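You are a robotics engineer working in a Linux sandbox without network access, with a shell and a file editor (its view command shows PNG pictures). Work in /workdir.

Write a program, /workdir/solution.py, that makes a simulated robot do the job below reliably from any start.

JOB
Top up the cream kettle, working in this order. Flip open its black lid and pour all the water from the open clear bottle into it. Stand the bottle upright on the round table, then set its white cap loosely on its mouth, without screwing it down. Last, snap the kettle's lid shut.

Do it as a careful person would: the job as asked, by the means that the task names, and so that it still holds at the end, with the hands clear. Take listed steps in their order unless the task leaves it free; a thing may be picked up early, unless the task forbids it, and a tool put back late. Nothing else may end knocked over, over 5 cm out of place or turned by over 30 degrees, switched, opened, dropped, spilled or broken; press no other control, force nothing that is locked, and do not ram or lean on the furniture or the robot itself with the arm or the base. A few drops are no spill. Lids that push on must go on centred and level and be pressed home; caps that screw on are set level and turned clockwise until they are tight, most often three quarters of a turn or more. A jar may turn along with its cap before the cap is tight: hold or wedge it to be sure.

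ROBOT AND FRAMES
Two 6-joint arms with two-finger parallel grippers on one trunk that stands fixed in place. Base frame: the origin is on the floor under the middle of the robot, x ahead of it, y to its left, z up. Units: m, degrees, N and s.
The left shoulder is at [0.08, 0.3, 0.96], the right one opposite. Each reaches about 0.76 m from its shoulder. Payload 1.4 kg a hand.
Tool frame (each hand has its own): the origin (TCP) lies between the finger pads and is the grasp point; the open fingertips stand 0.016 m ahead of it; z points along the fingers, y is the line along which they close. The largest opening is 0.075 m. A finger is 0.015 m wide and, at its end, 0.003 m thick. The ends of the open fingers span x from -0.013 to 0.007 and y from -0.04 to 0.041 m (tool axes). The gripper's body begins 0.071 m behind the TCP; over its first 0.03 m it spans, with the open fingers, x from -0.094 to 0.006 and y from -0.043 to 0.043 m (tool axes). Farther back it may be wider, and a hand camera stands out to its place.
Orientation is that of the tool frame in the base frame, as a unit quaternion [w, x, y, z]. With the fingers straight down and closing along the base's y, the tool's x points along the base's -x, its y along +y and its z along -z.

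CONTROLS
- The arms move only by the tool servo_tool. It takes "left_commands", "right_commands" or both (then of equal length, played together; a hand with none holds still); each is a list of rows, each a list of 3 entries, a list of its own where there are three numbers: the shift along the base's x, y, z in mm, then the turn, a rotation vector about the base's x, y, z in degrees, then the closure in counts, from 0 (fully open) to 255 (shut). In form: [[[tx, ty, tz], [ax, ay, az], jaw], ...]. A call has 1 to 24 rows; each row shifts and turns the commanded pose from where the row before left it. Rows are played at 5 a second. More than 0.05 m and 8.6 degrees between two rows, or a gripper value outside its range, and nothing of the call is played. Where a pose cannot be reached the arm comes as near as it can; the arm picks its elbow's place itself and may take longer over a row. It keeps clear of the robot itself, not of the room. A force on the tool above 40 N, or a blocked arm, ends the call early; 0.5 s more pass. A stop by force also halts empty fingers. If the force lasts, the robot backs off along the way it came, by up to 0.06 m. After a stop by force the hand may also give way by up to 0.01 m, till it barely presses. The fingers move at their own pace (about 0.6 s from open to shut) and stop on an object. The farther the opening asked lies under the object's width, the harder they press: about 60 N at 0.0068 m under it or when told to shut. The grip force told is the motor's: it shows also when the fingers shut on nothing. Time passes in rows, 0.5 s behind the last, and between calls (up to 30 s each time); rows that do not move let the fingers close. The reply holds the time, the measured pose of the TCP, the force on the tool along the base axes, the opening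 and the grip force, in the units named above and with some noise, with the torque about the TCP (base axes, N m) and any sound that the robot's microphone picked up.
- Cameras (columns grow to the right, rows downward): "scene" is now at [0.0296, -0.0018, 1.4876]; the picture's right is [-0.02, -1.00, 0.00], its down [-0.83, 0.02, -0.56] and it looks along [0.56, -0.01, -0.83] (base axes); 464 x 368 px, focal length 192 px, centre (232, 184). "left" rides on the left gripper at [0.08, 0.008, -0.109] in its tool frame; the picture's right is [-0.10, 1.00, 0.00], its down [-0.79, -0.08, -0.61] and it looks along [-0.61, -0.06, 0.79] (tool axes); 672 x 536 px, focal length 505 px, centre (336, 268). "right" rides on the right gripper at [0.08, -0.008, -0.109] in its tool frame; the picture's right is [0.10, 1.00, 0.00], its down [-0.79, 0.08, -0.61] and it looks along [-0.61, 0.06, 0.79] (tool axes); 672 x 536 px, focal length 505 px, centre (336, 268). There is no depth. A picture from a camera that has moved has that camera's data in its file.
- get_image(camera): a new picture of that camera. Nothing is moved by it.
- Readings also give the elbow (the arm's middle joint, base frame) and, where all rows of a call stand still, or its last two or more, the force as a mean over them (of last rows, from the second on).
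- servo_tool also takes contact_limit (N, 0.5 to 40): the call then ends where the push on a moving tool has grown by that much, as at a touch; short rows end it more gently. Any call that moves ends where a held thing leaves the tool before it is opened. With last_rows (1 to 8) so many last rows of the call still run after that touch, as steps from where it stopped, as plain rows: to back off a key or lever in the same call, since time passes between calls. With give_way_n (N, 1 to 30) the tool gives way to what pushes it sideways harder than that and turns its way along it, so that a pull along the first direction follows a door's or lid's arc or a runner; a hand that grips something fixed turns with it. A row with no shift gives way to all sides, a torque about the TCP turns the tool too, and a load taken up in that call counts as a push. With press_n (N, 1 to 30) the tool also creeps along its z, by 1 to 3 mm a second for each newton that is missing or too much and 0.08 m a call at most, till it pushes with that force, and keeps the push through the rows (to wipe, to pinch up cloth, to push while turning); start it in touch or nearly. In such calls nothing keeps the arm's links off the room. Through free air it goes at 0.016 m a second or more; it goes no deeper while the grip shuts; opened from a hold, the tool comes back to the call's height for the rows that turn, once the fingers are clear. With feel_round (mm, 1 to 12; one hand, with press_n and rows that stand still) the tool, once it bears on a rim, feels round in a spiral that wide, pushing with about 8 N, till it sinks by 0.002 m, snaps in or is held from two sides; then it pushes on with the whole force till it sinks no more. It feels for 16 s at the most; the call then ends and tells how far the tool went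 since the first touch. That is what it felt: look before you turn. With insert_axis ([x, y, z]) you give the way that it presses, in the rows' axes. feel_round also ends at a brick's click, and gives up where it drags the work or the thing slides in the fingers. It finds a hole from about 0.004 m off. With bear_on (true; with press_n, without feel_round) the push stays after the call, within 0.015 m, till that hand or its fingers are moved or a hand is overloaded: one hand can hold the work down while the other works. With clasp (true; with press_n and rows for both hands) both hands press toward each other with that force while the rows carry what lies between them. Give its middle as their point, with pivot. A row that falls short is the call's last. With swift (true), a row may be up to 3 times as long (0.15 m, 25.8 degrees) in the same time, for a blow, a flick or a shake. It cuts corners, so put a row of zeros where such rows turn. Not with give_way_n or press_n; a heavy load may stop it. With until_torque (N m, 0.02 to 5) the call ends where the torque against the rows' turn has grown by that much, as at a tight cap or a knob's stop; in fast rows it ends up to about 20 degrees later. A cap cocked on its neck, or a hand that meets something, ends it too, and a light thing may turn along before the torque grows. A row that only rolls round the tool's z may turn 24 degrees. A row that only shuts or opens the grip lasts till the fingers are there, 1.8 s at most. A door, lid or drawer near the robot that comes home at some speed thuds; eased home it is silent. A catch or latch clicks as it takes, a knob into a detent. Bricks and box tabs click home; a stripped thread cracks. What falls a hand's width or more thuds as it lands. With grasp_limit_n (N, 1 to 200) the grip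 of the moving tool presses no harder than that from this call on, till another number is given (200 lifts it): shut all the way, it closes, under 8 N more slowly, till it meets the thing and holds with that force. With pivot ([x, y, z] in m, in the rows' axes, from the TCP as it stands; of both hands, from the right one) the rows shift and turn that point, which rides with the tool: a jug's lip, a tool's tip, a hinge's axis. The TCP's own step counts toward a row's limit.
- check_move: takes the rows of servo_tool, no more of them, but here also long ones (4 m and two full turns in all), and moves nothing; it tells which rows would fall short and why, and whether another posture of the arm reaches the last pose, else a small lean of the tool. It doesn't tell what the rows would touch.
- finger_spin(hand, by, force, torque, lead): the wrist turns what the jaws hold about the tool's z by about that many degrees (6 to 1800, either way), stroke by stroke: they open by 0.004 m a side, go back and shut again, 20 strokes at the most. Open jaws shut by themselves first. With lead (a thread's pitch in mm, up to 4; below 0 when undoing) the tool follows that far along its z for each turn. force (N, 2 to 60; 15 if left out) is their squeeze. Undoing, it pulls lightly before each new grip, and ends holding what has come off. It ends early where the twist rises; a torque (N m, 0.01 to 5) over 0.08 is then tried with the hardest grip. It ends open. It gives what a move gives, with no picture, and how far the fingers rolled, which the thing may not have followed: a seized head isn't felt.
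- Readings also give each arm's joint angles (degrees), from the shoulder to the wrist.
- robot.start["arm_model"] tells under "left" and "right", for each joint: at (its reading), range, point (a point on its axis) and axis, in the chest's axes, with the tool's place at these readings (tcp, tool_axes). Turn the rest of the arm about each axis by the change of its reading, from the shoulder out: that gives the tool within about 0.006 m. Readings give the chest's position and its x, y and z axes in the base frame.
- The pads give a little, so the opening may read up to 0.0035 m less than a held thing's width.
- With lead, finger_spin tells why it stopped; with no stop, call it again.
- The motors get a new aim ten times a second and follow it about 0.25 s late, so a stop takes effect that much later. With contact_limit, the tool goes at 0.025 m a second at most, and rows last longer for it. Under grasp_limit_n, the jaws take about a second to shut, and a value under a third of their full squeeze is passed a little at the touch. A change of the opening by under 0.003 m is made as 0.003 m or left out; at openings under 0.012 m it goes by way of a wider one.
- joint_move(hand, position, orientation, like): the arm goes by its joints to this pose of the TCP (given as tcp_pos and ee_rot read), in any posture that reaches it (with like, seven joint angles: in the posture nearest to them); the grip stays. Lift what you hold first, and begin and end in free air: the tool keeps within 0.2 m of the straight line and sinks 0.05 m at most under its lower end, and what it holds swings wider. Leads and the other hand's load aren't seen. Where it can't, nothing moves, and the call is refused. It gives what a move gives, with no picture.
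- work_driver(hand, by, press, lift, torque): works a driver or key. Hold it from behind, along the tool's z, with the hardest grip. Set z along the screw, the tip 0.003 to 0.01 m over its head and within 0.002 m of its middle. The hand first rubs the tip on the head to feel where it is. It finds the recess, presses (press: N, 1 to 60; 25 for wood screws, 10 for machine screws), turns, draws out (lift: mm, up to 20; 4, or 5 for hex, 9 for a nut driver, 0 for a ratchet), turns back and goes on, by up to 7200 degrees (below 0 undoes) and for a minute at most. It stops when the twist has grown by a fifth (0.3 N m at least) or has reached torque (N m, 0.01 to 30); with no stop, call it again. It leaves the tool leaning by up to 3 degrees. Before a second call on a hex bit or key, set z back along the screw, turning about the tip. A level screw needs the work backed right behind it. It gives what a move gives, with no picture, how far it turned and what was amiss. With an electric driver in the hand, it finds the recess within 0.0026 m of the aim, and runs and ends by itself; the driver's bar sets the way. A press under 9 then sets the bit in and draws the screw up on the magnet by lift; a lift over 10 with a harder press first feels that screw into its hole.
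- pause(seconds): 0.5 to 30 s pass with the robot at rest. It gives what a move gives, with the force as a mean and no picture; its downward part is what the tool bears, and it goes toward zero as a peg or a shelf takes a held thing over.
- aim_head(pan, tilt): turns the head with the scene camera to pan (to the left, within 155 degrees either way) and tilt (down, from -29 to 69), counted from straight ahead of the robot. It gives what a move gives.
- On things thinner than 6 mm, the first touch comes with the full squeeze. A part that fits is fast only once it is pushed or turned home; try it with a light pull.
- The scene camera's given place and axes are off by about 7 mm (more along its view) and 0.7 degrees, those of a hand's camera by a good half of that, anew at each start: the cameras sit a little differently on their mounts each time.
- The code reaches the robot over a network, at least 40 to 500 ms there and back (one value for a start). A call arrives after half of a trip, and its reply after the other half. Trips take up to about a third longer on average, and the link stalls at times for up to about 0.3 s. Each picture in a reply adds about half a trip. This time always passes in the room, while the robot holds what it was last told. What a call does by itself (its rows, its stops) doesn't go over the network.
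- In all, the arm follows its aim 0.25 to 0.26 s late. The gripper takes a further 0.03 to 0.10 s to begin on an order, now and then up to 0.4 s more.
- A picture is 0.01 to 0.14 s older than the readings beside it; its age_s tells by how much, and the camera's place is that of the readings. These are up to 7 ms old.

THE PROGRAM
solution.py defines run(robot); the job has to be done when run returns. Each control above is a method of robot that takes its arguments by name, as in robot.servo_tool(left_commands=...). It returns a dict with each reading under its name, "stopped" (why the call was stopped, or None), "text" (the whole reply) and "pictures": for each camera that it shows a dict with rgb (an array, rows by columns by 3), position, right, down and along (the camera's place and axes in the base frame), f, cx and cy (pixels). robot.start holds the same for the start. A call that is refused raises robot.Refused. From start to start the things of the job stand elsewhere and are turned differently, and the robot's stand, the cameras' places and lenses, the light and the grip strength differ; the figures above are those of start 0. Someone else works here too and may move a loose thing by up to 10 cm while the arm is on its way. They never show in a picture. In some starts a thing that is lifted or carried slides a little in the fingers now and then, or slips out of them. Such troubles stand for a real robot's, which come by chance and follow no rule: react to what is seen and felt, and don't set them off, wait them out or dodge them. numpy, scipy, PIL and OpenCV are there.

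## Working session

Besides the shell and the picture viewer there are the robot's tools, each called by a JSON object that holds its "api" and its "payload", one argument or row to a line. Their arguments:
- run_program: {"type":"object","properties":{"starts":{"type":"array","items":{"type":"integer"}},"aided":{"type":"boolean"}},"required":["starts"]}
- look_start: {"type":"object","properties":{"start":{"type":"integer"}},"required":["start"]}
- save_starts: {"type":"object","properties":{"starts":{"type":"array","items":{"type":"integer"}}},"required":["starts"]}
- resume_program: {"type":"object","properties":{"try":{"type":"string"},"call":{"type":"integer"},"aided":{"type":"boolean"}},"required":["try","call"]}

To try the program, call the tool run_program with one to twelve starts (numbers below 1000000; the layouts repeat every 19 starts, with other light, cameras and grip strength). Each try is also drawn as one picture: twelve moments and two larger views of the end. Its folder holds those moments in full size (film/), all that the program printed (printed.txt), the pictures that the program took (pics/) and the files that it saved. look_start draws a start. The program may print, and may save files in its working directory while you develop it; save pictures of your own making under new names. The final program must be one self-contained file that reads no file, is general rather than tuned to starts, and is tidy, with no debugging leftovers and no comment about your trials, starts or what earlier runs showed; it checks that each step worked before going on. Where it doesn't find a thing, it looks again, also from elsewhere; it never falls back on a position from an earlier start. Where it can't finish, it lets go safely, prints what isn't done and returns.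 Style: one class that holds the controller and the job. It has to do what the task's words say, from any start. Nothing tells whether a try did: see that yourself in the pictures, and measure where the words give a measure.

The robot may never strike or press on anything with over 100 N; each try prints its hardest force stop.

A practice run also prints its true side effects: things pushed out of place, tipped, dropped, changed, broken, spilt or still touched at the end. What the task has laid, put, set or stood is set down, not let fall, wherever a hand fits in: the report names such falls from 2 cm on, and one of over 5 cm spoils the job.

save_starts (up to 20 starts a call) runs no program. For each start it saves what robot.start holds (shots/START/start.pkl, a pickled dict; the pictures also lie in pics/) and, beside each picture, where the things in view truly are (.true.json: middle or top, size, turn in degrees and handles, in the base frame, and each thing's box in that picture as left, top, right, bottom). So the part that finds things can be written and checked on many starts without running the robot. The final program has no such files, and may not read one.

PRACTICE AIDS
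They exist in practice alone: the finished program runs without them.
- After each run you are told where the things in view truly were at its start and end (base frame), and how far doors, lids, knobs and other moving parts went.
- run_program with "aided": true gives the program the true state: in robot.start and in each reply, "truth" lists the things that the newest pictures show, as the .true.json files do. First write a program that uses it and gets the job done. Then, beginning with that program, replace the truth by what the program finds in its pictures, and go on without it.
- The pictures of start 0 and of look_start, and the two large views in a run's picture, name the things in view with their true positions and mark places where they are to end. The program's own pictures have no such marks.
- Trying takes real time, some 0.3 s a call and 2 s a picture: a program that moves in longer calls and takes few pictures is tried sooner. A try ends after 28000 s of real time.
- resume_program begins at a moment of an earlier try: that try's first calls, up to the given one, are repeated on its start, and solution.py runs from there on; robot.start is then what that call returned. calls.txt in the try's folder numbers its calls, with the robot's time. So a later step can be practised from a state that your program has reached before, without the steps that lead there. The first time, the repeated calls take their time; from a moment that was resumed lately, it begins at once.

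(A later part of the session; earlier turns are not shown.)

```bash
cd /workdir && wc -l src/*.py dev/*.py && cat src/a_geom.py
```

```text
   413 src/a_geom.py
   371 src/b_est.py
   236 src/c_move.py
   480 src/d_job.py
     3 dev/all.py
    19 dev/am.py
    62 dev/ba.py
    56 dev/ba_b.py
    32 dev/base.py
     5 dev/build.py
    16 dev/e1.py
    16 dev/e2.py
    48 dev/e3.py
    12 dev/ed.py
    12 dev/err.py
    12 dev/err2.py
    44 dev/fing.py
     8 dev/hold.py
    86 dev/hooks.py
    55 dev/kin.py
    44 dev/kin0.py
    13 dev/mos.py
    16 dev/ov.py
    22 dev/p1.py
    49 dev/p2.py
     7 dev/p3.py
    24 dev/p4.py
    12 dev/p5.py
     7 dev/sag.py
    15 dev/sim.py
    26 dev/snap.py
    26 dev/t1.py
    22 dev/t2.py
    11 dev/t3.py
    12 dev/t4.py
    13 dev/t5.py
    10 dev/t6.py
    19 dev/t7.py
   149 dev/vis.py
    22 dev/x1.py
    16 dev/x2.py
    18 dev/x3.py
     6 dev/x4.py
    27 dev/x5.py
    19 dev/x6.py
    25 dev/x7.py
  2616 total
"""Top up a kettle from a bottle, cap the bottle and shut the kettle's lid.

The things are found by matching their outlines with the edges in the pictures. One Kalman
filter holds their poses together with the errors of the arms and cameras, so every picture
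also calibrates the arm that took it. Moves are planned for reach and clearance in that model.
Units: m, and degrees wherever an angle is named.
"""
from itertools import product
from types import SimpleNamespace

import cv2
import numpy as np
from numpy.linalg import inv, norm
from scipy.spatial.transform import Rotation

X, Y, Z = np.eye(3)


# ---------------------------------------------------------------- frames (4 x 4, also in stacks)

def frame(position=(0, 0, 0), axes=np.eye(3)):
    position, axes = np.asarray(position, float), np.asarray(axes, float)
    pose = np.zeros(np.broadcast_shapes(position.shape[:-1], axes.shape[:-2]) + (4, 4))
    pose[..., :3, :3], pose[..., :3, 3], pose[..., 3, 3] = axes, position, 1
    return pose


def turn(axis, degrees):
    angle = np.radians(degrees)[..., None, None]
    cross = np.cross(np.eye(3), axis)
    return frame(axes=np.eye(3) + np.sin(angle) * cross + (1 - np.cos(angle)) * (cross @ cross))


def twist(vector):
    """The frame of a shift and a rotation vector (radians)."""
    return frame(vector[:3], cv2.Rodrigues(np.array(vector[3:], float))[0])


def untwist(pose):
    return np.concatenate([pose[..., :3, 3], Rotation.from_matrix(pose[..., :3, :3]).as_rotvec()], -1)


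def apply(pose, points):
    points = np.asarray(points, float)
    if points.ndim == 1:
        return pose[..., :3, :3] @ points + pose[..., :3, 3]
    return points @ np.swapaxes(pose[..., :3, :3], -1, -2) + pose[..., None, :3, 3]


def unit(vectors):
    return vectors / np.maximum(norm(vectors, axis=-1, keepdims=True), 1e-12)


def bearing(vector):
    return np.degrees(np.arctan2(vector[..., 1], vector[..., 0]))


def lean(pose):
    """The angle between a frame's z axis and the vertical."""
    return np.degrees(np.arccos(np.clip(pose[..., 2, 2], -1, 1)))


def apart(a, b):
    """The distance and the angle between two poses."""
    cosine = ((a[..., :3, :3] * b[..., :3, :3]).sum((-1, -2)) - 1) / 2
    return norm(a[..., :3, 3] - b[..., :3, 3], axis=-1), np.degrees(np.arccos(np.clip(cosine, -1, 1)))


def between(a, b, step=0.01, degrees=3.0):
    """Evenly spaced poses from a to b, without a."""
    distance, angle = apart(a, b)
    count = int(max(distance / step, angle / degrees)) + 1
    share = np.arange(1, count + 1)[:, None] / count
    spin = Rotation.from_matrix(b[:3, :3] @ a[:3, :3].T).as_rotvec()
    return frame(a[:3, 3] + share * (b[:3, 3] - a[:3, 3]),
                 Rotation.from_rotvec(share * spin).as_matrix() @ a[:3, :3])


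def grid(*values):
    """All combinations of the values, one array for each."""
    return np.array(list(product(*values)), float).T


# ---------------------------------------------------------------- the arms
# Joints here: pan (to the left), shoulder, elbow, wrist pitch, wrist yaw (to the left), roll.

SIDE = {"left": 1.0, "right": -1.0}
OTHER = {"left": "right", "right": "left"}
UPPER_ARM, FOREARM, WRIST = 0.264, np.array([0.245, 0, 0.06]), 0.074
WRIST_TO_TCP = np.array([0.044, 0, 0.1664])
LEVEL_TOOL = frame(axes=[[0, 0, 1], [0, 1, 0], [-1, 0, 0]])
LOWEST, HIGHEST = np.array([[-140, -88, 2, -88, -88, -118], [140, 118, 175, 88, 88, 118]], float)
COMPLIANCE = np.array([0.6, 0.65, 1.3, 4.0, 4.0, 6.0])  # degrees that a joint gives per N m
PARKED = {hand: np.array([15 * side, -5, 85, 70, 0, 0]) for hand, side in SIDE.items()}
OPENING = 0.075
STAND = (0.155, 0.45, 0.895)


def arm_base(hand):
    return np.array([0.06, 0.3 * SIDE[hand], 0.96])


def tool_pose(position, yaw, pitch, roll=0.0):
    """The tool pointing along yaw, dipped by pitch, with its camera underneath at no roll."""
    return frame(position) @ turn(Z, yaw) @ turn(Y, pitch) @ turn(X, roll) @ LEVEL_TOOL


def arm_chain(hand, q):
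    """The frames of shoulder, elbow, wrist pitch joint, wrist centre and tool."""
    q = np.asarray(q, float)
    shoulder = frame(arm_base(hand)) @ turn(Z, q[..., 0]) @ frame(0.02 * X) @ turn(Y, q[..., 1])
    elbow = shoulder @ frame(UPPER_ARM * Z) @ turn(Y, q[..., 2] - 90)
    pitch = elbow @ frame(FOREARM) @ turn(Y, q[..., 3])
    wrist = pitch @ frame(WRIST * X)
    tool = wrist @ turn(Z, q[..., 4]) @ turn(X, q[..., 5]) @ LEVEL_TOOL @ frame(WRIST_TO_TCP)
    return shoulder, elbow, pitch, wrist, tool


def forward(hand, q):
    return arm_chain(hand, q)[-1]


def levers(hand, q):
    """The torque that one newton of weight at the TCP puts on each joint."""
    heights = forward(hand, q[..., None, :] + 0.01 * np.eye(7, 6, -1))[..., 2, 3]
    return (heights[..., :1] - heights[..., 1:]) / np.radians(0.01)


def inverse(hand, pose):
    """The joint angles of a tool pose and the room left to the limits (degrees, or mm of reach)."""
    wrist = apply(pose, -WRIST_TO_TCP) - arm_base(hand)
    pan = bearing(wrist)
    axes = turn(Z, -pan) @ pose
    pitch = np.arctan2(-axes[..., 2, 2], axes[..., 0, 2])
    up = np.sin(pitch)[..., None] * axes[..., 0, :2] + np.cos(pitch)[..., None] * axes[..., 2, :2]
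    out = np.hypot(wrist[..., 0], wrist[..., 1]) - 0.02 - WRIST * np.cos(pitch)
    high = wrist[..., 2] + WRIST * np.sin(pitch)
    span, fore = np.hypot(out, high), norm(FOREARM)
    bend = np.arccos(np.clip((span ** 2 - UPPER_ARM ** 2 - fore ** 2) / (2 * UPPER_ARM * fore), -1, 1))
    shoulder = np.arctan2(out, high) - np.arctan2(fore * np.sin(bend), UPPER_ARM + fore * np.cos(bend))
    elbow = bend + np.arctan2(FOREARM[2], FOREARM[0])
    q = np.degrees(np.stack([np.radians(pan), shoulder, elbow,
                             (pitch - shoulder - elbow + 1.5 * np.pi) % (2 * np.pi) - np.pi,
                             np.arcsin(np.clip(axes[..., 1, 2], -1, 1)),
                             np.arctan2(up[..., 1], -up[..., 0])], -1))
    return q, np.minimum(np.minimum(q - LOWEST, HIGHEST - q).min(-1), 1000 * (UPPER_ARM + fore - span))


def hand_balls(opening, fingertips=True):
    """Balls (x, y, z, radius) in the tool frame that fill the gripper and its camera."""
    finger = [(0.000, 0.006, -0.014, 0.006), (-0.013, 0.005, -0.014, 0.006), (-0.025, 0.005, -0.014, 0.005),
              (-0.003, 0.010, -0.031, 0.009), (-0.022, 0.010, -0.031, 0.009), (-0.040, 0.008, -0.031, 0.008),
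              (-0.008, 0.016, -0.054, 0.015), (-0.036, 0.016, -0.054, 0.015), (-0.060, 0.016, -0.056, 0.015),
              (-0.082, 0.016, -0.062, 0.013)]
    if fingertips:
        finger += [(0.002, 0.002, 0.013, 0.003), (-0.004, 0.002, 0.013, 0.003),
                   (0.002, 0.003, 0.000, 0.004), (-0.013, 0.003, 0.000, 0.004)]
    balls = [(x, side * (opening / 2 + y), z, r) for x, y, z, r in finger for side in (1, -1)]
    balls += [(x, y, -0.085, 0.016) for x in (-0.078, -0.055, -0.032, -0.009) for y in (-0.04, -0.014, 0.014, 0.04)]
    balls += [(-0.044, 0, z, 0.034) for z in (-0.11, -0.14, -0.17)]
    balls += [(0.01, 0, -0.12, 0.01), (0.035, 0, -0.12, 0.012), (0.06, 0, -0.12, 0.014), (0.088, 0, -0.12, 0.026)]
    return np.array(balls)


def arm_balls(hand, q, in_hand):
    """The centres and radii of the balls that fill an arm, given those in its tool frame."""
    shoulder, elbow, pitch, wrist, tool = arm_chain(hand, q)
    parts = [(shoulder, [(0, 0, z, 0.05) for z in (0.07, 0.14, 0.2, 0.264)]),
             (elbow, [(x, 0, 0.06, 0.04) for x in (0.06, 0.12, 0.18, 0.245)]),
             (wrist, [(-0.04, 0, 0.03, 0.03), (0, 0, 0.068, 0.042)]), (tool, in_hand)]
    return (np.concatenate([apply(link, np.array(balls)[:, :3]) for link, balls in parts], -2),
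            np.concatenate([np.array(balls)[:, 3] for _, balls in parts]))


def gaps_between(balls, others):
    """How near each of a stack of sets of balls comes to another set."""
    (centres, radii), gap = balls, np.full(balls[0].shape[:-2], 0.08)
    low, high = centres.reshape(-1, 3).min(0), centres.reshape(-1, 3).max(0)
    for centre, radius in zip(*others):
        if norm(centre - np.clip(centre, low, high)) < radius + 0.12:
            gap = np.minimum(gap, (norm(centres - centre, axis=-1) - radii).min(-1) - radius)
    return gap


# ---------------------------------------------------------------- the things
# Each frame lies under the thing's axis at its foot. The kettle's x points to its handle, and
# the lid has the kettle's frame while it is shut. Profiles are rows of (radius, height).

def arc(centre, radius, first, last, count):
    angle = np.radians(np.linspace(first, last, count))
    return centre + radius * np.stack([np.cos(angle), np.sin(angle)], 1)


TABLE_TOP, TABLE_RADIUS, WALL = 0.72, 0.2985, 0.31
KETTLE_WALL = np.array([(0.078, 0.0164), (0.0749, 0.06), (0.0697, 0.105), (0.0647, 0.15), (0.0598, 0.19)])
KETTLE_FOOT, KETTLE_RIM, KETTLE_MOUTH = 0.0754, 0.196, 0.055
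HANDLE = np.insert(np.vstack([(0.06, 0.1771), arc((0.0936, 0.1514), 0.029, 90, 0, 4), (0.1226, 0.134),
                              (0.1226, 0.087), arc((0.0936, 0.0694), 0.029, 0, -90, 4), (0.075, 0.0357)]), 1, 0, 1)
HANDLE_RADIUS = 0.0114
GAUGE = np.array([(r * np.cos(np.radians(a)), r * np.sin(np.radians(a)), z) for a, r, z in
                  ((-112, 0.0772, 0.0424), (-112, 0.0664, 0.1444), (-92.5, 0.0664, 0.1444), (-92.5, 0.0772, 0.0424))])
SWITCH, SPOUT = np.array([0.047, -0.096, 0.022]), np.array([-0.062, 0, 0.18])
LID_DOME = np.vstack([arc((0.054, 0.1977), 0.0049, -15, 72, 40),
                      [(0.0555 * r, 0.2024 + 0.0056 * (1 - r * r)) for r in np.linspace(0.97, 0.05, 29)]])
LID_RADIUS, LID_BRIM, LID_PLUG, LID_CUT, LID_OPEN = 0.059, 0.1963, 0.1922, -0.039, 82.0
HINGE, KNOB = np.array([0.0615, 0, 0.199]), np.array([-0.013, 0, 0.2216])
KNOB_HEAD = arc((0.0067, KNOB[2]), 0.0049, -85, 85, 18)
BOTTLE = np.array([(0.0308, 0.006), (0.0308, 0.1498), (0.0238, 0.1602), (0.0238, 0.175)])
BOTTLE_RADIUS, (MOUTH_RADIUS, BOTTLE_HEIGHT) = BOTTLE[0, 0], BOTTLE[-1]
CAP_RADIUS, CAP_SKIRT, CAP_SEAT = 0.0268, 0.0143, BOTTLE_HEIGHT - 0.009
WIDTH = {"bottle": 2 * BOTTLE_RADIUS, "cap": 2 * CAP_RADIUS}
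CAP_PINCH = np.array([0.002, 0, 0.0168])  # the point of the fingers that meets the cap's foot
BOTTLE_GRASPS = (2, 0.125), (8, 0.111), (15, 0.095)  # the tool's pitch and its height on the bottle
NOZZLE = np.array([(0.0083, CAP_SKIRT), (0.0017, 0.05)])
FINGER = np.array([(0.0055, 0.022, -0.0465), (0.0053, 0.0075, -0.0113), (0.0053, 0.0026, 0.016),
                   (0.0048, 0, 0.0154), (-0.0057, 0, 0.0154), (-0.0188, 0, 0.0006), (-0.0568, 0.003, -0.038)])
# Pouring: the bottle's tilt, and how far its lip is short of the kettle's axis and above the rim.
POUR = np.array([(0, 0.105, 0.085), (35, 0.045, 0.075), (50, 0.028, 0.067), (85, 0.018, 0.04), (103, 0.014, 0.04),
                 (120, 0.01, 0.04)])
EXTENT = {"kettle": ((0.02, 0, 0.1), 0.13), "lid": ((0, 0, 0.205), 0.06),
          "bottle": ((0, 0, 0.09), 0.095), "cap": ((0, 0, 0.02), 0.035)}


def lid_turn(degrees):
    return frame(HINGE) @ turn(Y, degrees) @ frame(-HINGE)


def distance_to(name, points):
    """How far points in a thing's frame lie outside it."""
    x, y, z = np.moveaxis(points, -1, 0)
    radius = np.hypot(x, y)

    def outside(side, low, high):
        end = np.maximum(low - z, z - high)
        return np.where((side > 0) & (end > 0), np.hypot(side, end), np.maximum(side, end))

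    def lathed(profile, low):
        return outside(radius - np.interp(z, profile[:, 1], profile[:, 0]), low, profile[-1, 1])

    if name == "table":
        return outside(radius - TABLE_RADIUS, -0.03, 0)
    if name == "kettle":
        dx, dz = np.abs(x - 0.06) - 0.0336, np.abs(z - 0.1104) - 0.041
        loop = np.hypot(np.maximum(dx, 0), np.maximum(dz, 0)) + np.minimum(np.maximum(dx, dz), 0) - 0.029
        body = np.vstack([(KETTLE_FOOT - 0.001, 0), KETTLE_WALL, (LID_RADIUS - 0.001, KETTLE_RIM)])
        return np.minimum.reduce([lathed(body, 0), np.maximum(np.hypot(loop, y) - HANDLE_RADIUS, 0.05 - x),
                                  outside(np.hypot(x - SPOUT[0], y) - 0.021, 0.165, KETTLE_RIM),
                                  outside(np.hypot(x - SWITCH[0], y - SWITCH[1]) - 0.02, 0.017, 0.027)])
    if name == "lid":
        plate = outside(radius - LID_RADIUS + 0.001, LID_BRIM, np.interp(radius, *LID_DOME[:10:-1].T))
        plug = outside(radius - KETTLE_MOUTH + 0.003, LID_PLUG, LID_BRIM + 0.002)
        return np.maximum(np.minimum(plate, plug), LID_CUT - x)
    if name == "knob":
        return outside(np.hypot(x - KNOB[0], y) - 0.012, LID_BRIM, KNOB[2] + 0.005)
    if name == "bottle":
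        return lathed(BOTTLE, 0)
    return np.minimum(outside(radius - CAP_RADIUS, 0, CAP_SKIRT), lathed(NOZZLE, 0))


def carried(name, pose):
    """Balls that fill a thing that is carried at this pose."""
    if name == "bottle":
        balls = [(0, 0, z, BOTTLE_RADIUS) for z in np.linspace(0.031, 0.14, 7)]
        rings = (0.026, 0.005), (0.019, BOTTLE_HEIGHT - 0.005)
    else:
        balls, rings = [(0, 0, 0.025, 0.008), (0, 0, 0.044, 0.006)], [(0.022, 0.005)]
    balls = np.array(balls + [(x, y, z, 0.005) for r, z in rings for x, y in arc(0, r, 0, 324, 10)])
    return np.c_[apply(pose, balls[:, :3]), balls[:, 3]]


# Outlines as seen from an eye: points, outward normals across the line of sight, and validity.

def along(corners, count):
    """Points and directions along a line through the corners, the same number on each stretch."""
    at = (np.arange(count) + 0.5) / count * (len(corners) - 1)
    stretch = np.diff(corners, axis=0)[at.astype(int)]
    return corners[at.astype(int)] + stretch * (at % 1)[:, None], unit(stretch)


def silhouette(profile, eye, count=None, centre=np.zeros(3)):
    points, tangents = along(profile, count) if count else (profile, unit(np.gradient(profile, axis=0)))
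    (r, z), (down, out), eye = points.T, tangents.T, eye - centre
    cosine = (r + down * (eye[2] - z) / np.maximum(out, 1e-6)) / max(np.hypot(*eye[:2]), 1e-6)
    angle = np.arctan2(eye[1], eye[0]) + np.arccos(np.clip(cosine, -1, 1)) * [[1], [-1]]
    radial = np.stack([np.cos(angle), np.sin(angle), 0 * angle], -1)
    return ((radial * r[:, None] + z[:, None] * Z + centre).reshape(-1, 3),
            (radial * out[:, None] - down[:, None] * Z).reshape(-1, 3), np.tile(np.abs(cosine) < 1, 2))


def crease(points, tangents, outward, eye):
    normals = unit(np.cross(tangents, points - eye))
    return points, normals * np.where((normals * outward).sum(-1) < 0, -1, 1)[:, None], np.ones(len(points), bool)


def ring(radius, height, eye, out, up, count):
    radial = np.insert(arc(0, 1, 0, 360, count + 1)[1:], 2, 0, 1)
    return crease(radius * radial + height * Z, np.cross(Z, radial), out * radial + up * Z, eye)


def tube(path, radius, eye, count):
    axis, tangents = along(path, count)
    sight = axis - eye - tangents * ((axis - eye) * tangents).sum(1)[:, None]
    sine = np.minimum(radius / norm(sight, axis=1, keepdims=True), 1)
    side = np.cross(tangents, unit(sight)) * np.sqrt(1 - sine ** 2)
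    normals = np.vstack([side - unit(sight) * sine, -side - unit(sight) * sine])
    return np.vstack([axis, axis]) + radius * normals, normals, np.ones(2 * count, bool)


def only(outline, test):
    return outline[0], outline[1], outline[2] & test(outline[0])


def outlines(name, eye, opened):
    """A thing's outlines, each with a flag that tells whether its inner side is the darker one."""
    def facing(points):
        return (unit(points * [1, 1, 0]) * unit(eye - points)).sum(1) > 0.2

    def off_spout(points):
        return (points[:, 0] > -0.035) | (points[:, 2] < 0.14)

    if name == "table":
        return [(ring(TABLE_RADIUS, 0, eye, 1, 0, 240), False)]
    if name == "kettle":
        sides = [along(GAUGE[[i - 1, i]], 12 if i % 2 else 3) for i in range(4)]
        points, tangents = (np.vstack(part) for part in zip(*sides))
        return [(ring(KETTLE_FOOT, 0, eye, 1, -1, 72), True),
                (only(ring(KETTLE_WALL[0, 0] + 0.0005, KETTLE_WALL[0, 1], eye, 0, 1, 72), facing), True),
                (only(silhouette(KETTLE_WALL, eye, 28), off_spout), False),
                (tube(HANDLE, HANDLE_RADIUS, eye, 33), True),
                (only(crease(points, tangents, points - GAUGE.mean(0), eye), facing), True)]
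    if name == "lid":
        cut = np.array([(LID_CUT + 1e-4, y, LID_BRIM + 0.004) for y in np.linspace(-0.04, 0.04, 14)])
        rims = [silhouette(LID_DOME, eye), ring(LID_RADIUS, LID_BRIM, eye, 1, -1, 64), crease(cut, Y, -X, eye)]
        rims += [ring(KETTLE_MOUTH - 0.003, LID_PLUG, eye, 1, -1, 64)] * opened
        points, normals, valid = (np.concatenate(part) for part in zip(*rims))
        valid &= points[:, 0] > LID_CUT
        outermost = (normals @ points[valid].T).max(1) - (normals * points).sum(1) < 0.001
        return [((points, normals, valid & outermost), not opened), (silhouette(KNOB_HEAD, eye, centre=KNOB * X), False)]
    if name == "bottle":
        return [(silhouette(BOTTLE[:2], eye, 28), False), (silhouette(BOTTLE[1:], eye, 8), False),
                (ring(MOUTH_RADIUS, BOTTLE_HEIGHT, eye, 1, 1, 40), False),
                (only(ring(0.0265, 0, eye, 1, -1, 32), lambda p: ((eye - p) * (unit(p) - Z)).sum(1) > 0), False)]
    if name == "cap":
        return [(ring(CAP_RADIUS, CAP_SKIRT, eye, 1, 1, 40), False), (ring(CAP_RADIUS, 0, eye, 1, -1, 40), False),
                (silhouette(np.array([(CAP_RADIUS, 0), (CAP_RADIUS, CAP_SKIRT)]), eye, 4), False),
                (silhouette(NOZZLE, eye, 8), False)]
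    fingers = []
    for side in (1, -1):
        stretches = [along((FINGER[i:i + 2] + OPENING / 2 * Y) * [1, side, 1], count)
                     for i, count in enumerate((14, 10, 3, 4, 8, 12))]
        points, tangents = (np.vstack(part) for part in zip(*stretches))
        fingers.append((crease(points, tangents, side * np.cross(points - eye, tangents), eye), True))
    return fingers


# ---------------------------------------------------------------- pictures

def read_picture(camera, picture):
    lab = cv2.cvtColor(np.asarray(picture["rgb"], np.float32) / 255, cv2.COLOR_RGB2Lab)
    lab[..., 0] *= np.clip(75 / np.percentile(lab[..., 0], 85), 0.9, 1.8)
    lab[..., 1:] = cv2.GaussianBlur(lab[..., 1:], (0, 0), 1.0)
    lab = cv2.GaussianBlur(lab, (0, 0), 0.6)
    gx, gy = (cv2.Sobel(lab, cv2.CV_32F, *order, scale=1 / 8) for order in ((1, 0), (0, 1)))
    direction = np.dstack([(gx * gx - gy * gy).sum(-1), 2 * (gx * gy).sum(-1)])
    slope = np.dstack([gx[..., 0], gy[..., 0]])
    edges = np.dstack([direction / ((gx * gx + gy * gy).sum(-1, keepdims=True) + 1),
                       1.2 * slope / np.sqrt((slope * slope).sum(-1, keepdims=True) + 16)])
    white = np.median(lab[lab[..., 0] > np.percentile(lab[..., 0], 75)], axis=0)
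    tinted = np.clip(np.maximum(norm(lab[..., 1:] - white[1:], axis=-1) / 4 - 1, 3.5 - 7 * lab[..., 0] / white[0]), 0, 1)
    left, _, right = np.linalg.svd(np.array([picture["right"], picture["down"], picture["along"]], float).T)
    return SimpleNamespace(camera=camera, lab=lab, edges=edges, tinted=tinted.astype(np.float32),
                           pose=frame(picture["position"], left @ right),
                           f=picture["f"], centre=np.array([picture["cx"], picture["cy"]]) - 0.5,
                           free=np.ones(lab.shape[:2], bool), grain=0.4 if camera == "scene" else 1.0)


def project(view, points):
    return points[..., :2] / np.maximum(points[..., 2:], 1e-3) * view.f + view.centre


def sample(image, pixels, border=cv2.BORDER_CONSTANT):
    return np.concatenate([cv2.remap(image, pixels[i:i + 30000].astype(np.float32), None, cv2.INTER_LINEAR,
                                     borderMode=border) for i in range(0, len(pixels), 30000)])


def edge_field(view, blur, masked=True):
    edges = view.edges * view.free[..., None] if masked else view.edges
    return cv2.GaussianBlur(edges, (0, 0), blur) if blur else edges


def agreement(field, pixels, normals, dark):
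    """How well the picture's edges run along outline points: near 1 on an edge, near 0 by chance."""
    found, (nx, ny) = sample(field, pixels), np.moveaxis(normals, -1, 0)
    return np.where(dark, found[..., 2] * nx + found[..., 3] * ny,
                    found[..., 0] * (nx * nx - ny * ny) + found[..., 1] * 2 * nx * ny)


def nearest_edges(view, marks, reach):
    """The offset along each mark's normal to the likeliest edge, and that edge's strength."""
    step = 0.5 if reach < 4 else 1.0
    steps = np.arange(-np.ceil(reach) - 1, np.ceil(reach) + 1.01, step)
    across = marks.pixels[:, None] + marks.normals[:, None] * steps[:, None]
    tangents = (marks.normals[:, ::-1] * [1, -1])[:, None] * view.grain
    profile = sum(sample(view.lab, across + k * tangents, cv2.BORDER_REPLICATE) for k in (-1.5, 0, 1.5)) / 3
    slope = np.gradient(profile, step, axis=1)
    size = np.where(marks.dark[:, None], np.maximum(slope[..., 0], 0) / 2, np.sqrt((slope ** 2 * [1, 2, 2]).sum(-1)))
    before, here, after = size[:, :-2], size[:, 1:-1], size[:, 2:]
    strength = here / (here + 1.5) * ((here >= before) & (here > after))
    offset = steps[1:-1] + step * np.clip((before - after) / np.minimum(2 * (before + after) - 4 * here, -1e-6), -1, 1)
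    best = np.arange(len(size)), (strength * np.exp(-0.5 * (steps[1:-1] / reach) ** 2)).argmax(1)
    return offset[best], strength[best]
```

```bash
cd /workdir && cat src/b_est.py
```

```text
class Failure(Exception):
    """A step of the job that cannot be done."""


BLOCKS = ["scene", "table", "kettle", "lid", "bottle", "cap"] + [
    hand + part for hand in SIDE for part in ("_joints", "_slack", "_mount")]
SLOT = {name: slice(6 * i, 6 * i + 6) for i, name in enumerate(BLOCKS)}
SIZE = 6 * len(BLOCKS)
SLACK = (2.0, 2.0, 2.0, 0.3, 0.3, 0.3)
FAINT = ("table", "bottle", "cap")
FOUND = {"table": 0.4, "kettle": 0.55, "bottle": 0.5, "cap": 0.42}


def variances(spread):
    """The covariance of a pose with these standard deviations in mm and degrees."""
    return np.diag(np.r_[np.array(spread[:3]) / 1000, np.radians(spread[3:])] ** 2)


def parts(name):
    return [name, "lid"] if name == "kettle" else [name] if name else []


def best(plans, trouble):
    if not plans:
        raise Failure(trouble)
    return max(plans, key=lambda plan: plan.merit)


class KettleJob:
    def __init__(self, robot):
        self.robot = robot
        self.note(robot.start)
        self.command = dict(self.read)
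        self.jaw = {hand: 0 for hand in SIDE}
        self.load = {hand: 0.0 for hand in SIDE}
        self.trim = {hand: np.zeros(6) for hand in SIDE}
        self.holder = {"bottle": None, "cap": None}
        self.known, self.view, self.heard = [], None, ""
        self.mean = {name: np.zeros(6) if name.endswith("_joints") else np.eye(4) for name in BLOCKS}
        self.cov = np.zeros((SIZE, SIZE))
        self.doubt("scene", (4, 4, 7, 0.5, 0.5, 0.5))
        self.given = {"scene": read_picture("scene", robot.start["pictures"]["scene"]).pose}
        for hand in SIDE:
            self.given[hand] = inv(self.read[hand]) @ read_picture(hand, robot.start["pictures"][hand]).pose
            self.doubt(hand + "_slack", SLACK)
            self.doubt(hand + "_mount", (2.5, 2.5, 5, 0.25, 0.25, 0.25))
            self.cov[SLOT[hand + "_joints"], SLOT[hand + "_joints"]] = np.diag(
                np.radians([0.9, 1.4, 1.7, 2.8, 2.2, 3.8]) ** 2)

    # ------------------------------------------------------------ the model of the scene

    def note(self, reply):
        self.state = reply
        self.read = {hand: frame(reply[hand + "_tcp_pos"],
                                 Rotation.from_quat(np.roll(reply[hand + "_ee_rot"], -1)).as_matrix()) for hand in SIDE}

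    def joints(self, hand):
        pan, shoulder, _, elbow, pitch, yaw, roll = self.state[hand + "_joint angles"]
        return np.array([-SIDE[hand] * pan, shoulder, elbow, pitch, SIDE[hand] * (yaw - 90), -SIDE[hand] * roll])

    def true_joints(self, hand):
        return self.joints(hand) + np.degrees(self.mean[hand + "_joints"])

    def shifted(self, change):
        return {name: value + change[SLOT[name]] if name.endswith("_joints") else value @ twist(change[SLOT[name]])
                for name, value in self.mean.items()}

    def frames(self, change=None):
        """The estimated poses of the tools, cameras and things, after a change of the estimate."""
        mean = self.mean if change is None else self.shifted(change)
        poses = {"scene_camera": self.given["scene"] @ mean["scene"], "table": mean["table"], "kettle": mean["kettle"]}
        poses["lid"] = poses["knob"] = mean["kettle"] @ frame(HINGE) @ mean["lid"] @ frame(-HINGE)
        for hand in SIDE:
            read, true = forward(hand, self.joints(hand) + np.degrees([np.zeros(6), mean[hand + "_joints"]]))
            poses[hand] = true @ inv(read) @ self.read[hand] @ mean[hand + "_slack"]
            poses[hand + "_camera"] = poses[hand] @ self.given[hand] @ mean[hand + "_mount"]
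        for name, holder in self.holder.items():
            poses[name] = poses[holder] @ mean[name] if holder else mean[name]
        return poses

    def pose(self, name):
        return self.frames()[name]

    def lid_angle(self):
        return np.degrees(untwist(self.mean["lid"])[4])

    def doubt(self, name, spread, pivot=(0, 0, 0)):
        """Add doubt about a pose, with its turns taken about a point of its frame."""
        lever = np.eye(6)
        lever[:3, 3:] = np.cross(np.eye(3), pivot)
        self.cov[SLOT[name], SLOT[name]] += lever @ variances(spread) @ lever.T

    def put(self, name, pose, spread):
        """Start a thing's estimate afresh."""
        self.mean[name] = pose
        self.cov[SLOT[name], :] = self.cov[:, SLOT[name]] = 0
        self.doubt(name, spread)
        if name not in self.known:
            self.known.append(name)

    def stand(self, name, pose, spread):
        """Start afresh with a thing that stands upright on the table."""
        upright = frame([*pose[:2, 3], TABLE_TOP]) @ turn(Z, bearing(pose[:2, 0]) * (name == "kettle"))
        self.put(name, upright, (spread, spread, 0, 0, 0, spread if name == "kettle" else 0))

    def set_lid(self, angle, spread=0):
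        self.put("lid", turn(Y, angle), (0, 0, 0, 0, spread, 0))

    def loosen(self, hand, kept):
        """Keep only a share of what is known about the arm's play, which changes as it moves."""
        slot = SLOT[hand + "_slack"]
        self.mean[hand + "_slack"] = twist(kept * untwist(self.mean[hand + "_slack"]))
        self.cov[slot, :] *= kept
        self.cov[:, slot] *= kept
        self.cov[slot, slot] += (1 - kept ** 2) * variances(SLACK)

    # ------------------------------------------------------------ matching the model with a picture

    def cover(self, view):
        """Mark the pixels that the robot itself fills."""
        poses, covered = self.frames(), np.zeros(view.free.shape, np.uint8)
        to_camera = inv(poses[view.camera + "_camera"])
        if view.camera == "scene":
            for hand in SIDE:
                centres, radii = arm_balls(hand, self.true_joints(hand), hand_balls(self.state[hand + "_width"]))
                centres = apply(to_camera, centres)
                for pixel, size in zip(project(view, centres), view.f * radii / np.maximum(centres[:, 2], 0.05)):
                    cv2.circle(covered, tuple(np.clip(pixel, -9999, 9999).astype(int).tolist()), int(size + 2), 1, -1)
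        else:
            half = self.state[view.camera + "_width"] / 2
            finger = np.vstack([FINGER, [(0.006, 0.03, -0.055), (0.006, 0.03, -0.07), (0.006, 0, -0.07)]])
            body = grid((-0.09, 0.006), (-0.06, 0.06), (-0.064, -0.09)).T
            for corners in (finger + half * Y, (finger + half * Y) * [1, -1, 1], body):
                pixels = project(view, apply(to_camera @ poses[view.camera], corners))
                cv2.fillConvexPoly(covered, cv2.convexHull(pixels.astype(np.int32)), 1)
            covered = cv2.dilate(covered, np.ones((13, 13), np.uint8))
        view.free = covered == 0

    def hidden(self, view, poses, points, blockers):
        """Which points the things, or the arm opposite the camera, hide from it."""
        eye, hidden = poses[view.camera + "_camera"][:3, 3], np.zeros(len(points), bool)
        length, sight = norm(eye - points, axis=1), unit(eye - points)
        for name in blockers:
            middle, size = EXTENT[name]
            nearest = ((apply(poses[name], middle) - points) * sight).sum(1)
            first, last = np.clip(nearest - size, 0.002, length), np.clip(nearest + size, 0.002, length)
            steps = first[:, None] + (last - first)[:, None] * np.linspace(0, 1, 24) ** 1.3
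            rays = apply(inv(poses[name]), points[:, None] + sight[:, None] * steps[..., None])
            hidden |= (distance_to(name, rays) < -0.0003).any(1)
        if view.camera in SIDE:
            hand = OTHER[view.camera]
            centres, radii = arm_balls(hand, self.true_joints(hand), hand_balls(self.state[hand + "_width"]))
            offsets = centres - points[:, None]
            nearest = np.clip((offsets * sight[:, None]).sum(-1), 0, length[:, None])
            hidden |= (norm(offsets - nearest[..., None] * sight[:, None], axis=-1) < radii + 0.002).any(1)
        return hidden

    def marks(self, view, poses, names, blockers=None, clipped=True):
        """The outline points of the named things that the camera should see."""
        if blockers is None:
            blockers = [name for name in self.known if name in ("kettle", "lid", "cap")]
        camera, pieces = poses[view.camera + "_camera"], []
        for name in names:
            to_camera = inv(camera) @ poses[name]
            for (points, normals, valid), dark in outlines(name, inv(to_camera)[:3, 3], int(self.lid_angle() > 20)):
                seen = apply(to_camera, points)
                pixels = project(view, seen)
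                valid = valid & (seen[:, 2] > 0.03)
                if clipped:
                    valid &= (pixels > 3).all(1) & (pixels < np.array(view.free.shape[::-1]) - 4).all(1)
                    if name not in SIDE:
                        valid[valid] = view.free[tuple(pixels[valid].astype(int).T[::-1])]
                kept = np.flatnonzero(valid)
                kept = kept[np.unique(pixels[kept] // (4 * view.grain) @ [1, 10000], return_index=True)[1]]
                pieces.append((np.full(len(kept), name), apply(poses[name], points[kept]),
                              normals[kept] @ poses[name][:3, :3].T, pixels[kept], np.full(len(kept), dark)))
        owners, points, normals, pixels, dark = (np.concatenate(part) for part in zip(*pieces))
        shown = np.isin(owners, list(SIDE)) | ~self.hidden(view, poses, points + 0.001 * normals, blockers)
        return SimpleNamespace(names=owners[shown], points=points[shown], across=normals[shown], pixels=pixels[shown],
                               normals=unit((normals[shown] @ camera[:3, :3])[:, :2]), dark=dark[shown])

    def sensitivities(self, view, names):
        """How each thing moves in the camera's frame (shift and turn) with each estimated value."""
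        def seen(change):
            poses = self.frames(change)
            return inv(poses[view.camera + "_camera"]) @ np.array([poses[name] for name in names])

        rates, back = np.zeros((len(names), 6, SIZE)), inv(seen(None))
        for i in np.flatnonzero(np.diag(self.cov) > 0):
            rates[..., i] = untwist(seen(np.eye(SIZE)[i] * 1e-5) @ back) / 1e-5
        return dict(zip(names, rates))

    @staticmethod
    def pixel_rates(view, poses, marks, rates):
        points = apply(inv(poses[view.camera + "_camera"]), marks.points)
        rates = np.array([rates[name] for name in marks.names])
        motion = rates[:, :3] + np.cross(rates[:, 3:], points[..., None], axis=1)
        return (motion[:, :2] - (points[:, :2] / points[:, 2:])[..., None] * motion[:, 2:]) * (
            view.f / points[:, 2, None, None])

    def rough_fit(self, view, names, rates):
        """The change of the estimate, drawn from its doubt, under which the outlines agree best."""
        poses = self.frames()
        marks = self.marks(view, poses, names)
        if len(marks.names) < 10:
            return np.zeros(SIZE)
        values, vectors = np.linalg.eigh(self.cov)
        root = vectors * np.sqrt(np.maximum(values, 0))
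        moves = self.pixel_rates(view, poses, marks, rates) @ root
        _, sizes, modes = np.linalg.svd((moves * marks.normals[..., None]).sum(1), full_matrices=False)
        sizes = sizes / np.sqrt(len(moves)) / view.grain
        modes, sizes = modes[sizes > 0.4][:12], sizes[sizes > 0.4][:12]
        if not len(modes):
            return np.zeros(SIZE)
        moves, random = (moves @ modes.T).astype(np.float32), np.random.default_rng(0)
        tries = random.normal(size=(int(np.clip(300 * sizes[0], 500, 6000)), len(modes))) * 1.3
        tries[0] = 0
        for blur, keep in ((5, 60), (4, 40), (3, 30), (2.5, 20), (2, 10), (1.5, 1)):
            field = edge_field(view, blur * view.grain, masked=names[0] not in SIDE)
            pixels = marks.pixels + np.einsum("pik,tk->tpi", moves, tries.astype(np.float32), optimize=True)
            score = agreement(field, pixels, marks.normals, marks.dark).mean(1) * blur - 0.004 * (tries ** 2).sum(1)
            best = tries[np.argsort(-score)[:keep]]
            tries = np.repeat(best, 900 // keep, 0)
            tries = np.vstack([best, tries + random.normal(size=tries.shape) * np.minimum(0.5 * blur / sizes, 0.6)])
        return root @ modes.T @ best[0]

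    def fit(self, view, names, rough=True):
        """Fit the estimate to a picture, without keeping the result yet."""
        rates = self.sensitivities(view, names)
        change = self.rough_fit(view, names, rates) if rough else np.zeros(SIZE)
        information = np.zeros((SIZE, SIZE))
        for reach in np.array([7, 5, 4, 3, 3]) * (1 + view.grain) / 2:
            poses = self.frames(change)
            marks = self.marks(view, poses, names)
            if not len(marks.names):
                break
            offsets, strengths = nearest_edges(view, marks, reach)
            slopes = (self.pixel_rates(view, poses, marks, rates) * marks.normals[..., None]).sum(1)
            weights = strengths / (1 + (offsets / (0.35 * reach)) ** 2) ** 2
            for name in names:
                own = marks.names == name
                weights[own] *= min(1, 40 / max(own.sum(), 1))
            information = slopes.T @ (slopes * weights[:, None])
            change = self.cov @ np.linalg.solve(np.eye(SIZE) + information @ self.cov,
                                                slopes.T @ (weights * (offsets + slopes @ change)))
        marks = self.marks(view, self.frames(change), names)
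        counts = {name: int((marks.names == name).sum()) for name in names}
        scores = dict.fromkeys(names, 0.0)
        if len(marks.names):
            agree = agreement(edge_field(view, 0.7 * view.grain, False), marks.pixels[None], marks.normals, marks.dark)[0]
            scores = {name: agree[marks.names == name].sum() / max(counts[name], 1) for name in names}
        return SimpleNamespace(change=change, information=information, counts=counts, scores=scores)

    def keep(self, fitted):
        self.mean = self.shifted(fitted.change)
        cov = self.cov @ inv(np.eye(SIZE) + fitted.information @ self.cov)
        self.cov = (cov + cov.T) / 2

    def blemish(self, view, name, places):
        """A cap is white, so colour or dark where it would be counts against a place."""
        if name != "cap":
            return np.zeros(len(places))
        top = np.insert(np.vstack([arc(0, 0.008, 0, 240, 3), arc(0, 0.02, 0, 315, 8)]), 2, CAP_SKIRT / 2, 1)
        pixels = project(view, apply(inv(self.pose(view.camera + "_camera")), places[:, None] + top))
        return 0.6 * sample(view.tinted * view.free, pixels).mean(1)

    def scan(self, view, name, around, radius, count=3):
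        """The likeliest places for a thing that stands within the radius of a point."""
        poses, step = self.frames(), 0.004 if name in ("bottle", "cap") else 0.007
        camera = poses[view.camera + "_camera"]
        places = grid(*[np.arange(-radius, radius, step)] * 2, [0]).T
        places = places[norm(places, axis=1) < radius] + [*around[:2], TABLE_TOP]
        if name != "table":
            places = places[norm(places - poses["table"][:3, 3], axis=1) < TABLE_RADIUS - 0.03]
            middles = apply(inv(camera), places + EXTENT[name][0][2] * Z)
            places = places[(middles[:, 2] > 0.08) & (np.abs(project(view, middles) / view.centre - 1) < 1.1).all(1)]
        if name in ("bottle", "cap"):
            others = [other for other in ("kettle", "bottle") if other != name and other in self.standing()]
            for other in others:
                places = places[distance_to(other, apply(inv(poses[other]), places + 0.01 * Z)) > 0.02]
            places = places[~self.hidden(view, poses, places + EXTENT[name][0][2] * Z, others)]
        if not len(places):
            return []
        stands = frame(places) @ turn(Z, bearing(camera[:3, 3] - places))
        typical = stands[norm(places - places.mean(0), axis=1).argmin()]
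        names = parts(name)
        field, found = edge_field(view, 2.2 * view.grain + 0.2), []
        for yaw in range(0, 360, 15) if name == "kettle" else [0]:
            poses[name] = typical @ turn(Z, yaw)
            if name == "kettle":
                poses["lid"] = poses[name] @ lid_turn(self.lid_angle())
            marks = self.marks(view, poses, names, [n for n in names if n in ("kettle", "lid", "cap")], False)
            some = slice(None, None, len(marks.dark) // 120 + 1)
            moved = (inv(camera) @ stands @ inv(typical)).astype(np.float32)
            normals = unit((marks.across[some] @ np.swapaxes(moved[:, :3, :3], 1, 2))[..., :2])
            pixels = project(view, apply(moved, marks.points[some]))
            found.append((agreement(field, pixels, normals, marks.dark[some]).mean(1) - self.blemish(view, name, places),
                          np.full(len(places), yaw)))
        scores, yaws = (np.concatenate(part) for part in zip(*found))
        places, best = np.tile(np.arange(len(places)), len(found)), []
        while len(best) < count and scores.max() > 0:
            i = scores.argmax()
            best.append(stands[places[i]] @ turn(Z, yaws[i]))
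            near = norm(stands[places, :3, 3] - best[-1][:3, 3], axis=1) < 0.025
            scores[near & (np.abs((yaws - yaws[i] + 180) % 360 - 180) < 40)] = 0
        return best

    def weigh_place(self, view, name, place, rough=False):
        """Fit a standing thing near a place, leaving the estimate as it is; gives the score and the pose."""
        before, names = (dict(self.mean), self.cov, self.known), parts(name)
        self.cov, self.known = np.zeros((SIZE, SIZE)), list(dict.fromkeys(self.known + names))
        self.stand(name, place, 6)
        fitted = self.fit(view, names, rough)
        place = self.frames(fitted.change)[name]
        self.mean, self.cov, self.known = before
        score = sum(fitted.scores[n] * fitted.counts[n] for n in names) / max(sum(fitted.counts.values()), 40)
        return score - self.blemish(view, name, place[None, :3, 3])[0], place

    def search(self, view, name, around, radius):
        """The score and the pose of the best place for a standing thing."""
        return max([self.weigh_place(view, name, place) for place in self.scan(view, name, around, radius)],
                   key=lambda result: result[0], default=(0, frame(around)))

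    def match(self, view, names):
        """Update the estimate from those of the named things that the picture bears out."""
        for _ in range(3):
            if not names:
                break
            fitted = self.fit(view, names)
            shown = [name for name in names if fitted.counts[name]]
            names = [name for name in shown if fitted.scores[name] > (0.35 if name in FAINT else 0.45)]
            if names and sum(fitted.counts[name] for name in shown if name not in names) < 8:
                self.keep(fitted)
                return {name: fitted.scores[name] for name in names if fitted.counts[name] >= 12}
        return {}

    def picture(self, camera):
        view = read_picture(camera, self.robot.get_image(camera=camera)["pictures"][camera])
        if camera in SIDE:
            self.read[camera] = view.pose @ inv(self.given[camera])
        else:
            self.given[camera] = view.pose
        self.cover(view)
        return view

    def follow_up(self, view, name, radius):
        """Search round a standing thing's place, and start afresh if it has been moved."""
        here = self.mean[name]
        score, place = self.search(view, name, here[:3, 3], radius)
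        distance, angle = apart(here, place)
        if score < FOUND[name] or distance < 0.01 and angle < 8:
            return False
        if self.weigh_place(view, name, here, rough=True)[0] + 0.08 > score:
            return False
        self.stand(name, place, 8)
        return True

    def look(self, camera, target=None, radius=0.13):
        """Take a picture and update the estimate; gives the scores of the things that it shows."""
        view = self.view = self.picture(camera)
        seen = self.match(view, [name for name in self.known if name not in parts(target)])
        for name in self.standing():
            if name != target and name not in seen and len(self.marks(view, self.frames(), [name]).names) > 25 \
                    and camera != "scene" and self.follow_up(view, name, 0.13):
                seen.update(self.match(view, parts(name)))
        if target in self.standing():
            self.follow_up(view, target, radius)
        return {**seen, **self.match(view, parts(target))}

    def standing(self):
        return [name for name in self.known if name in FOUND and name != "table" and not self.holder.get(name)]
```

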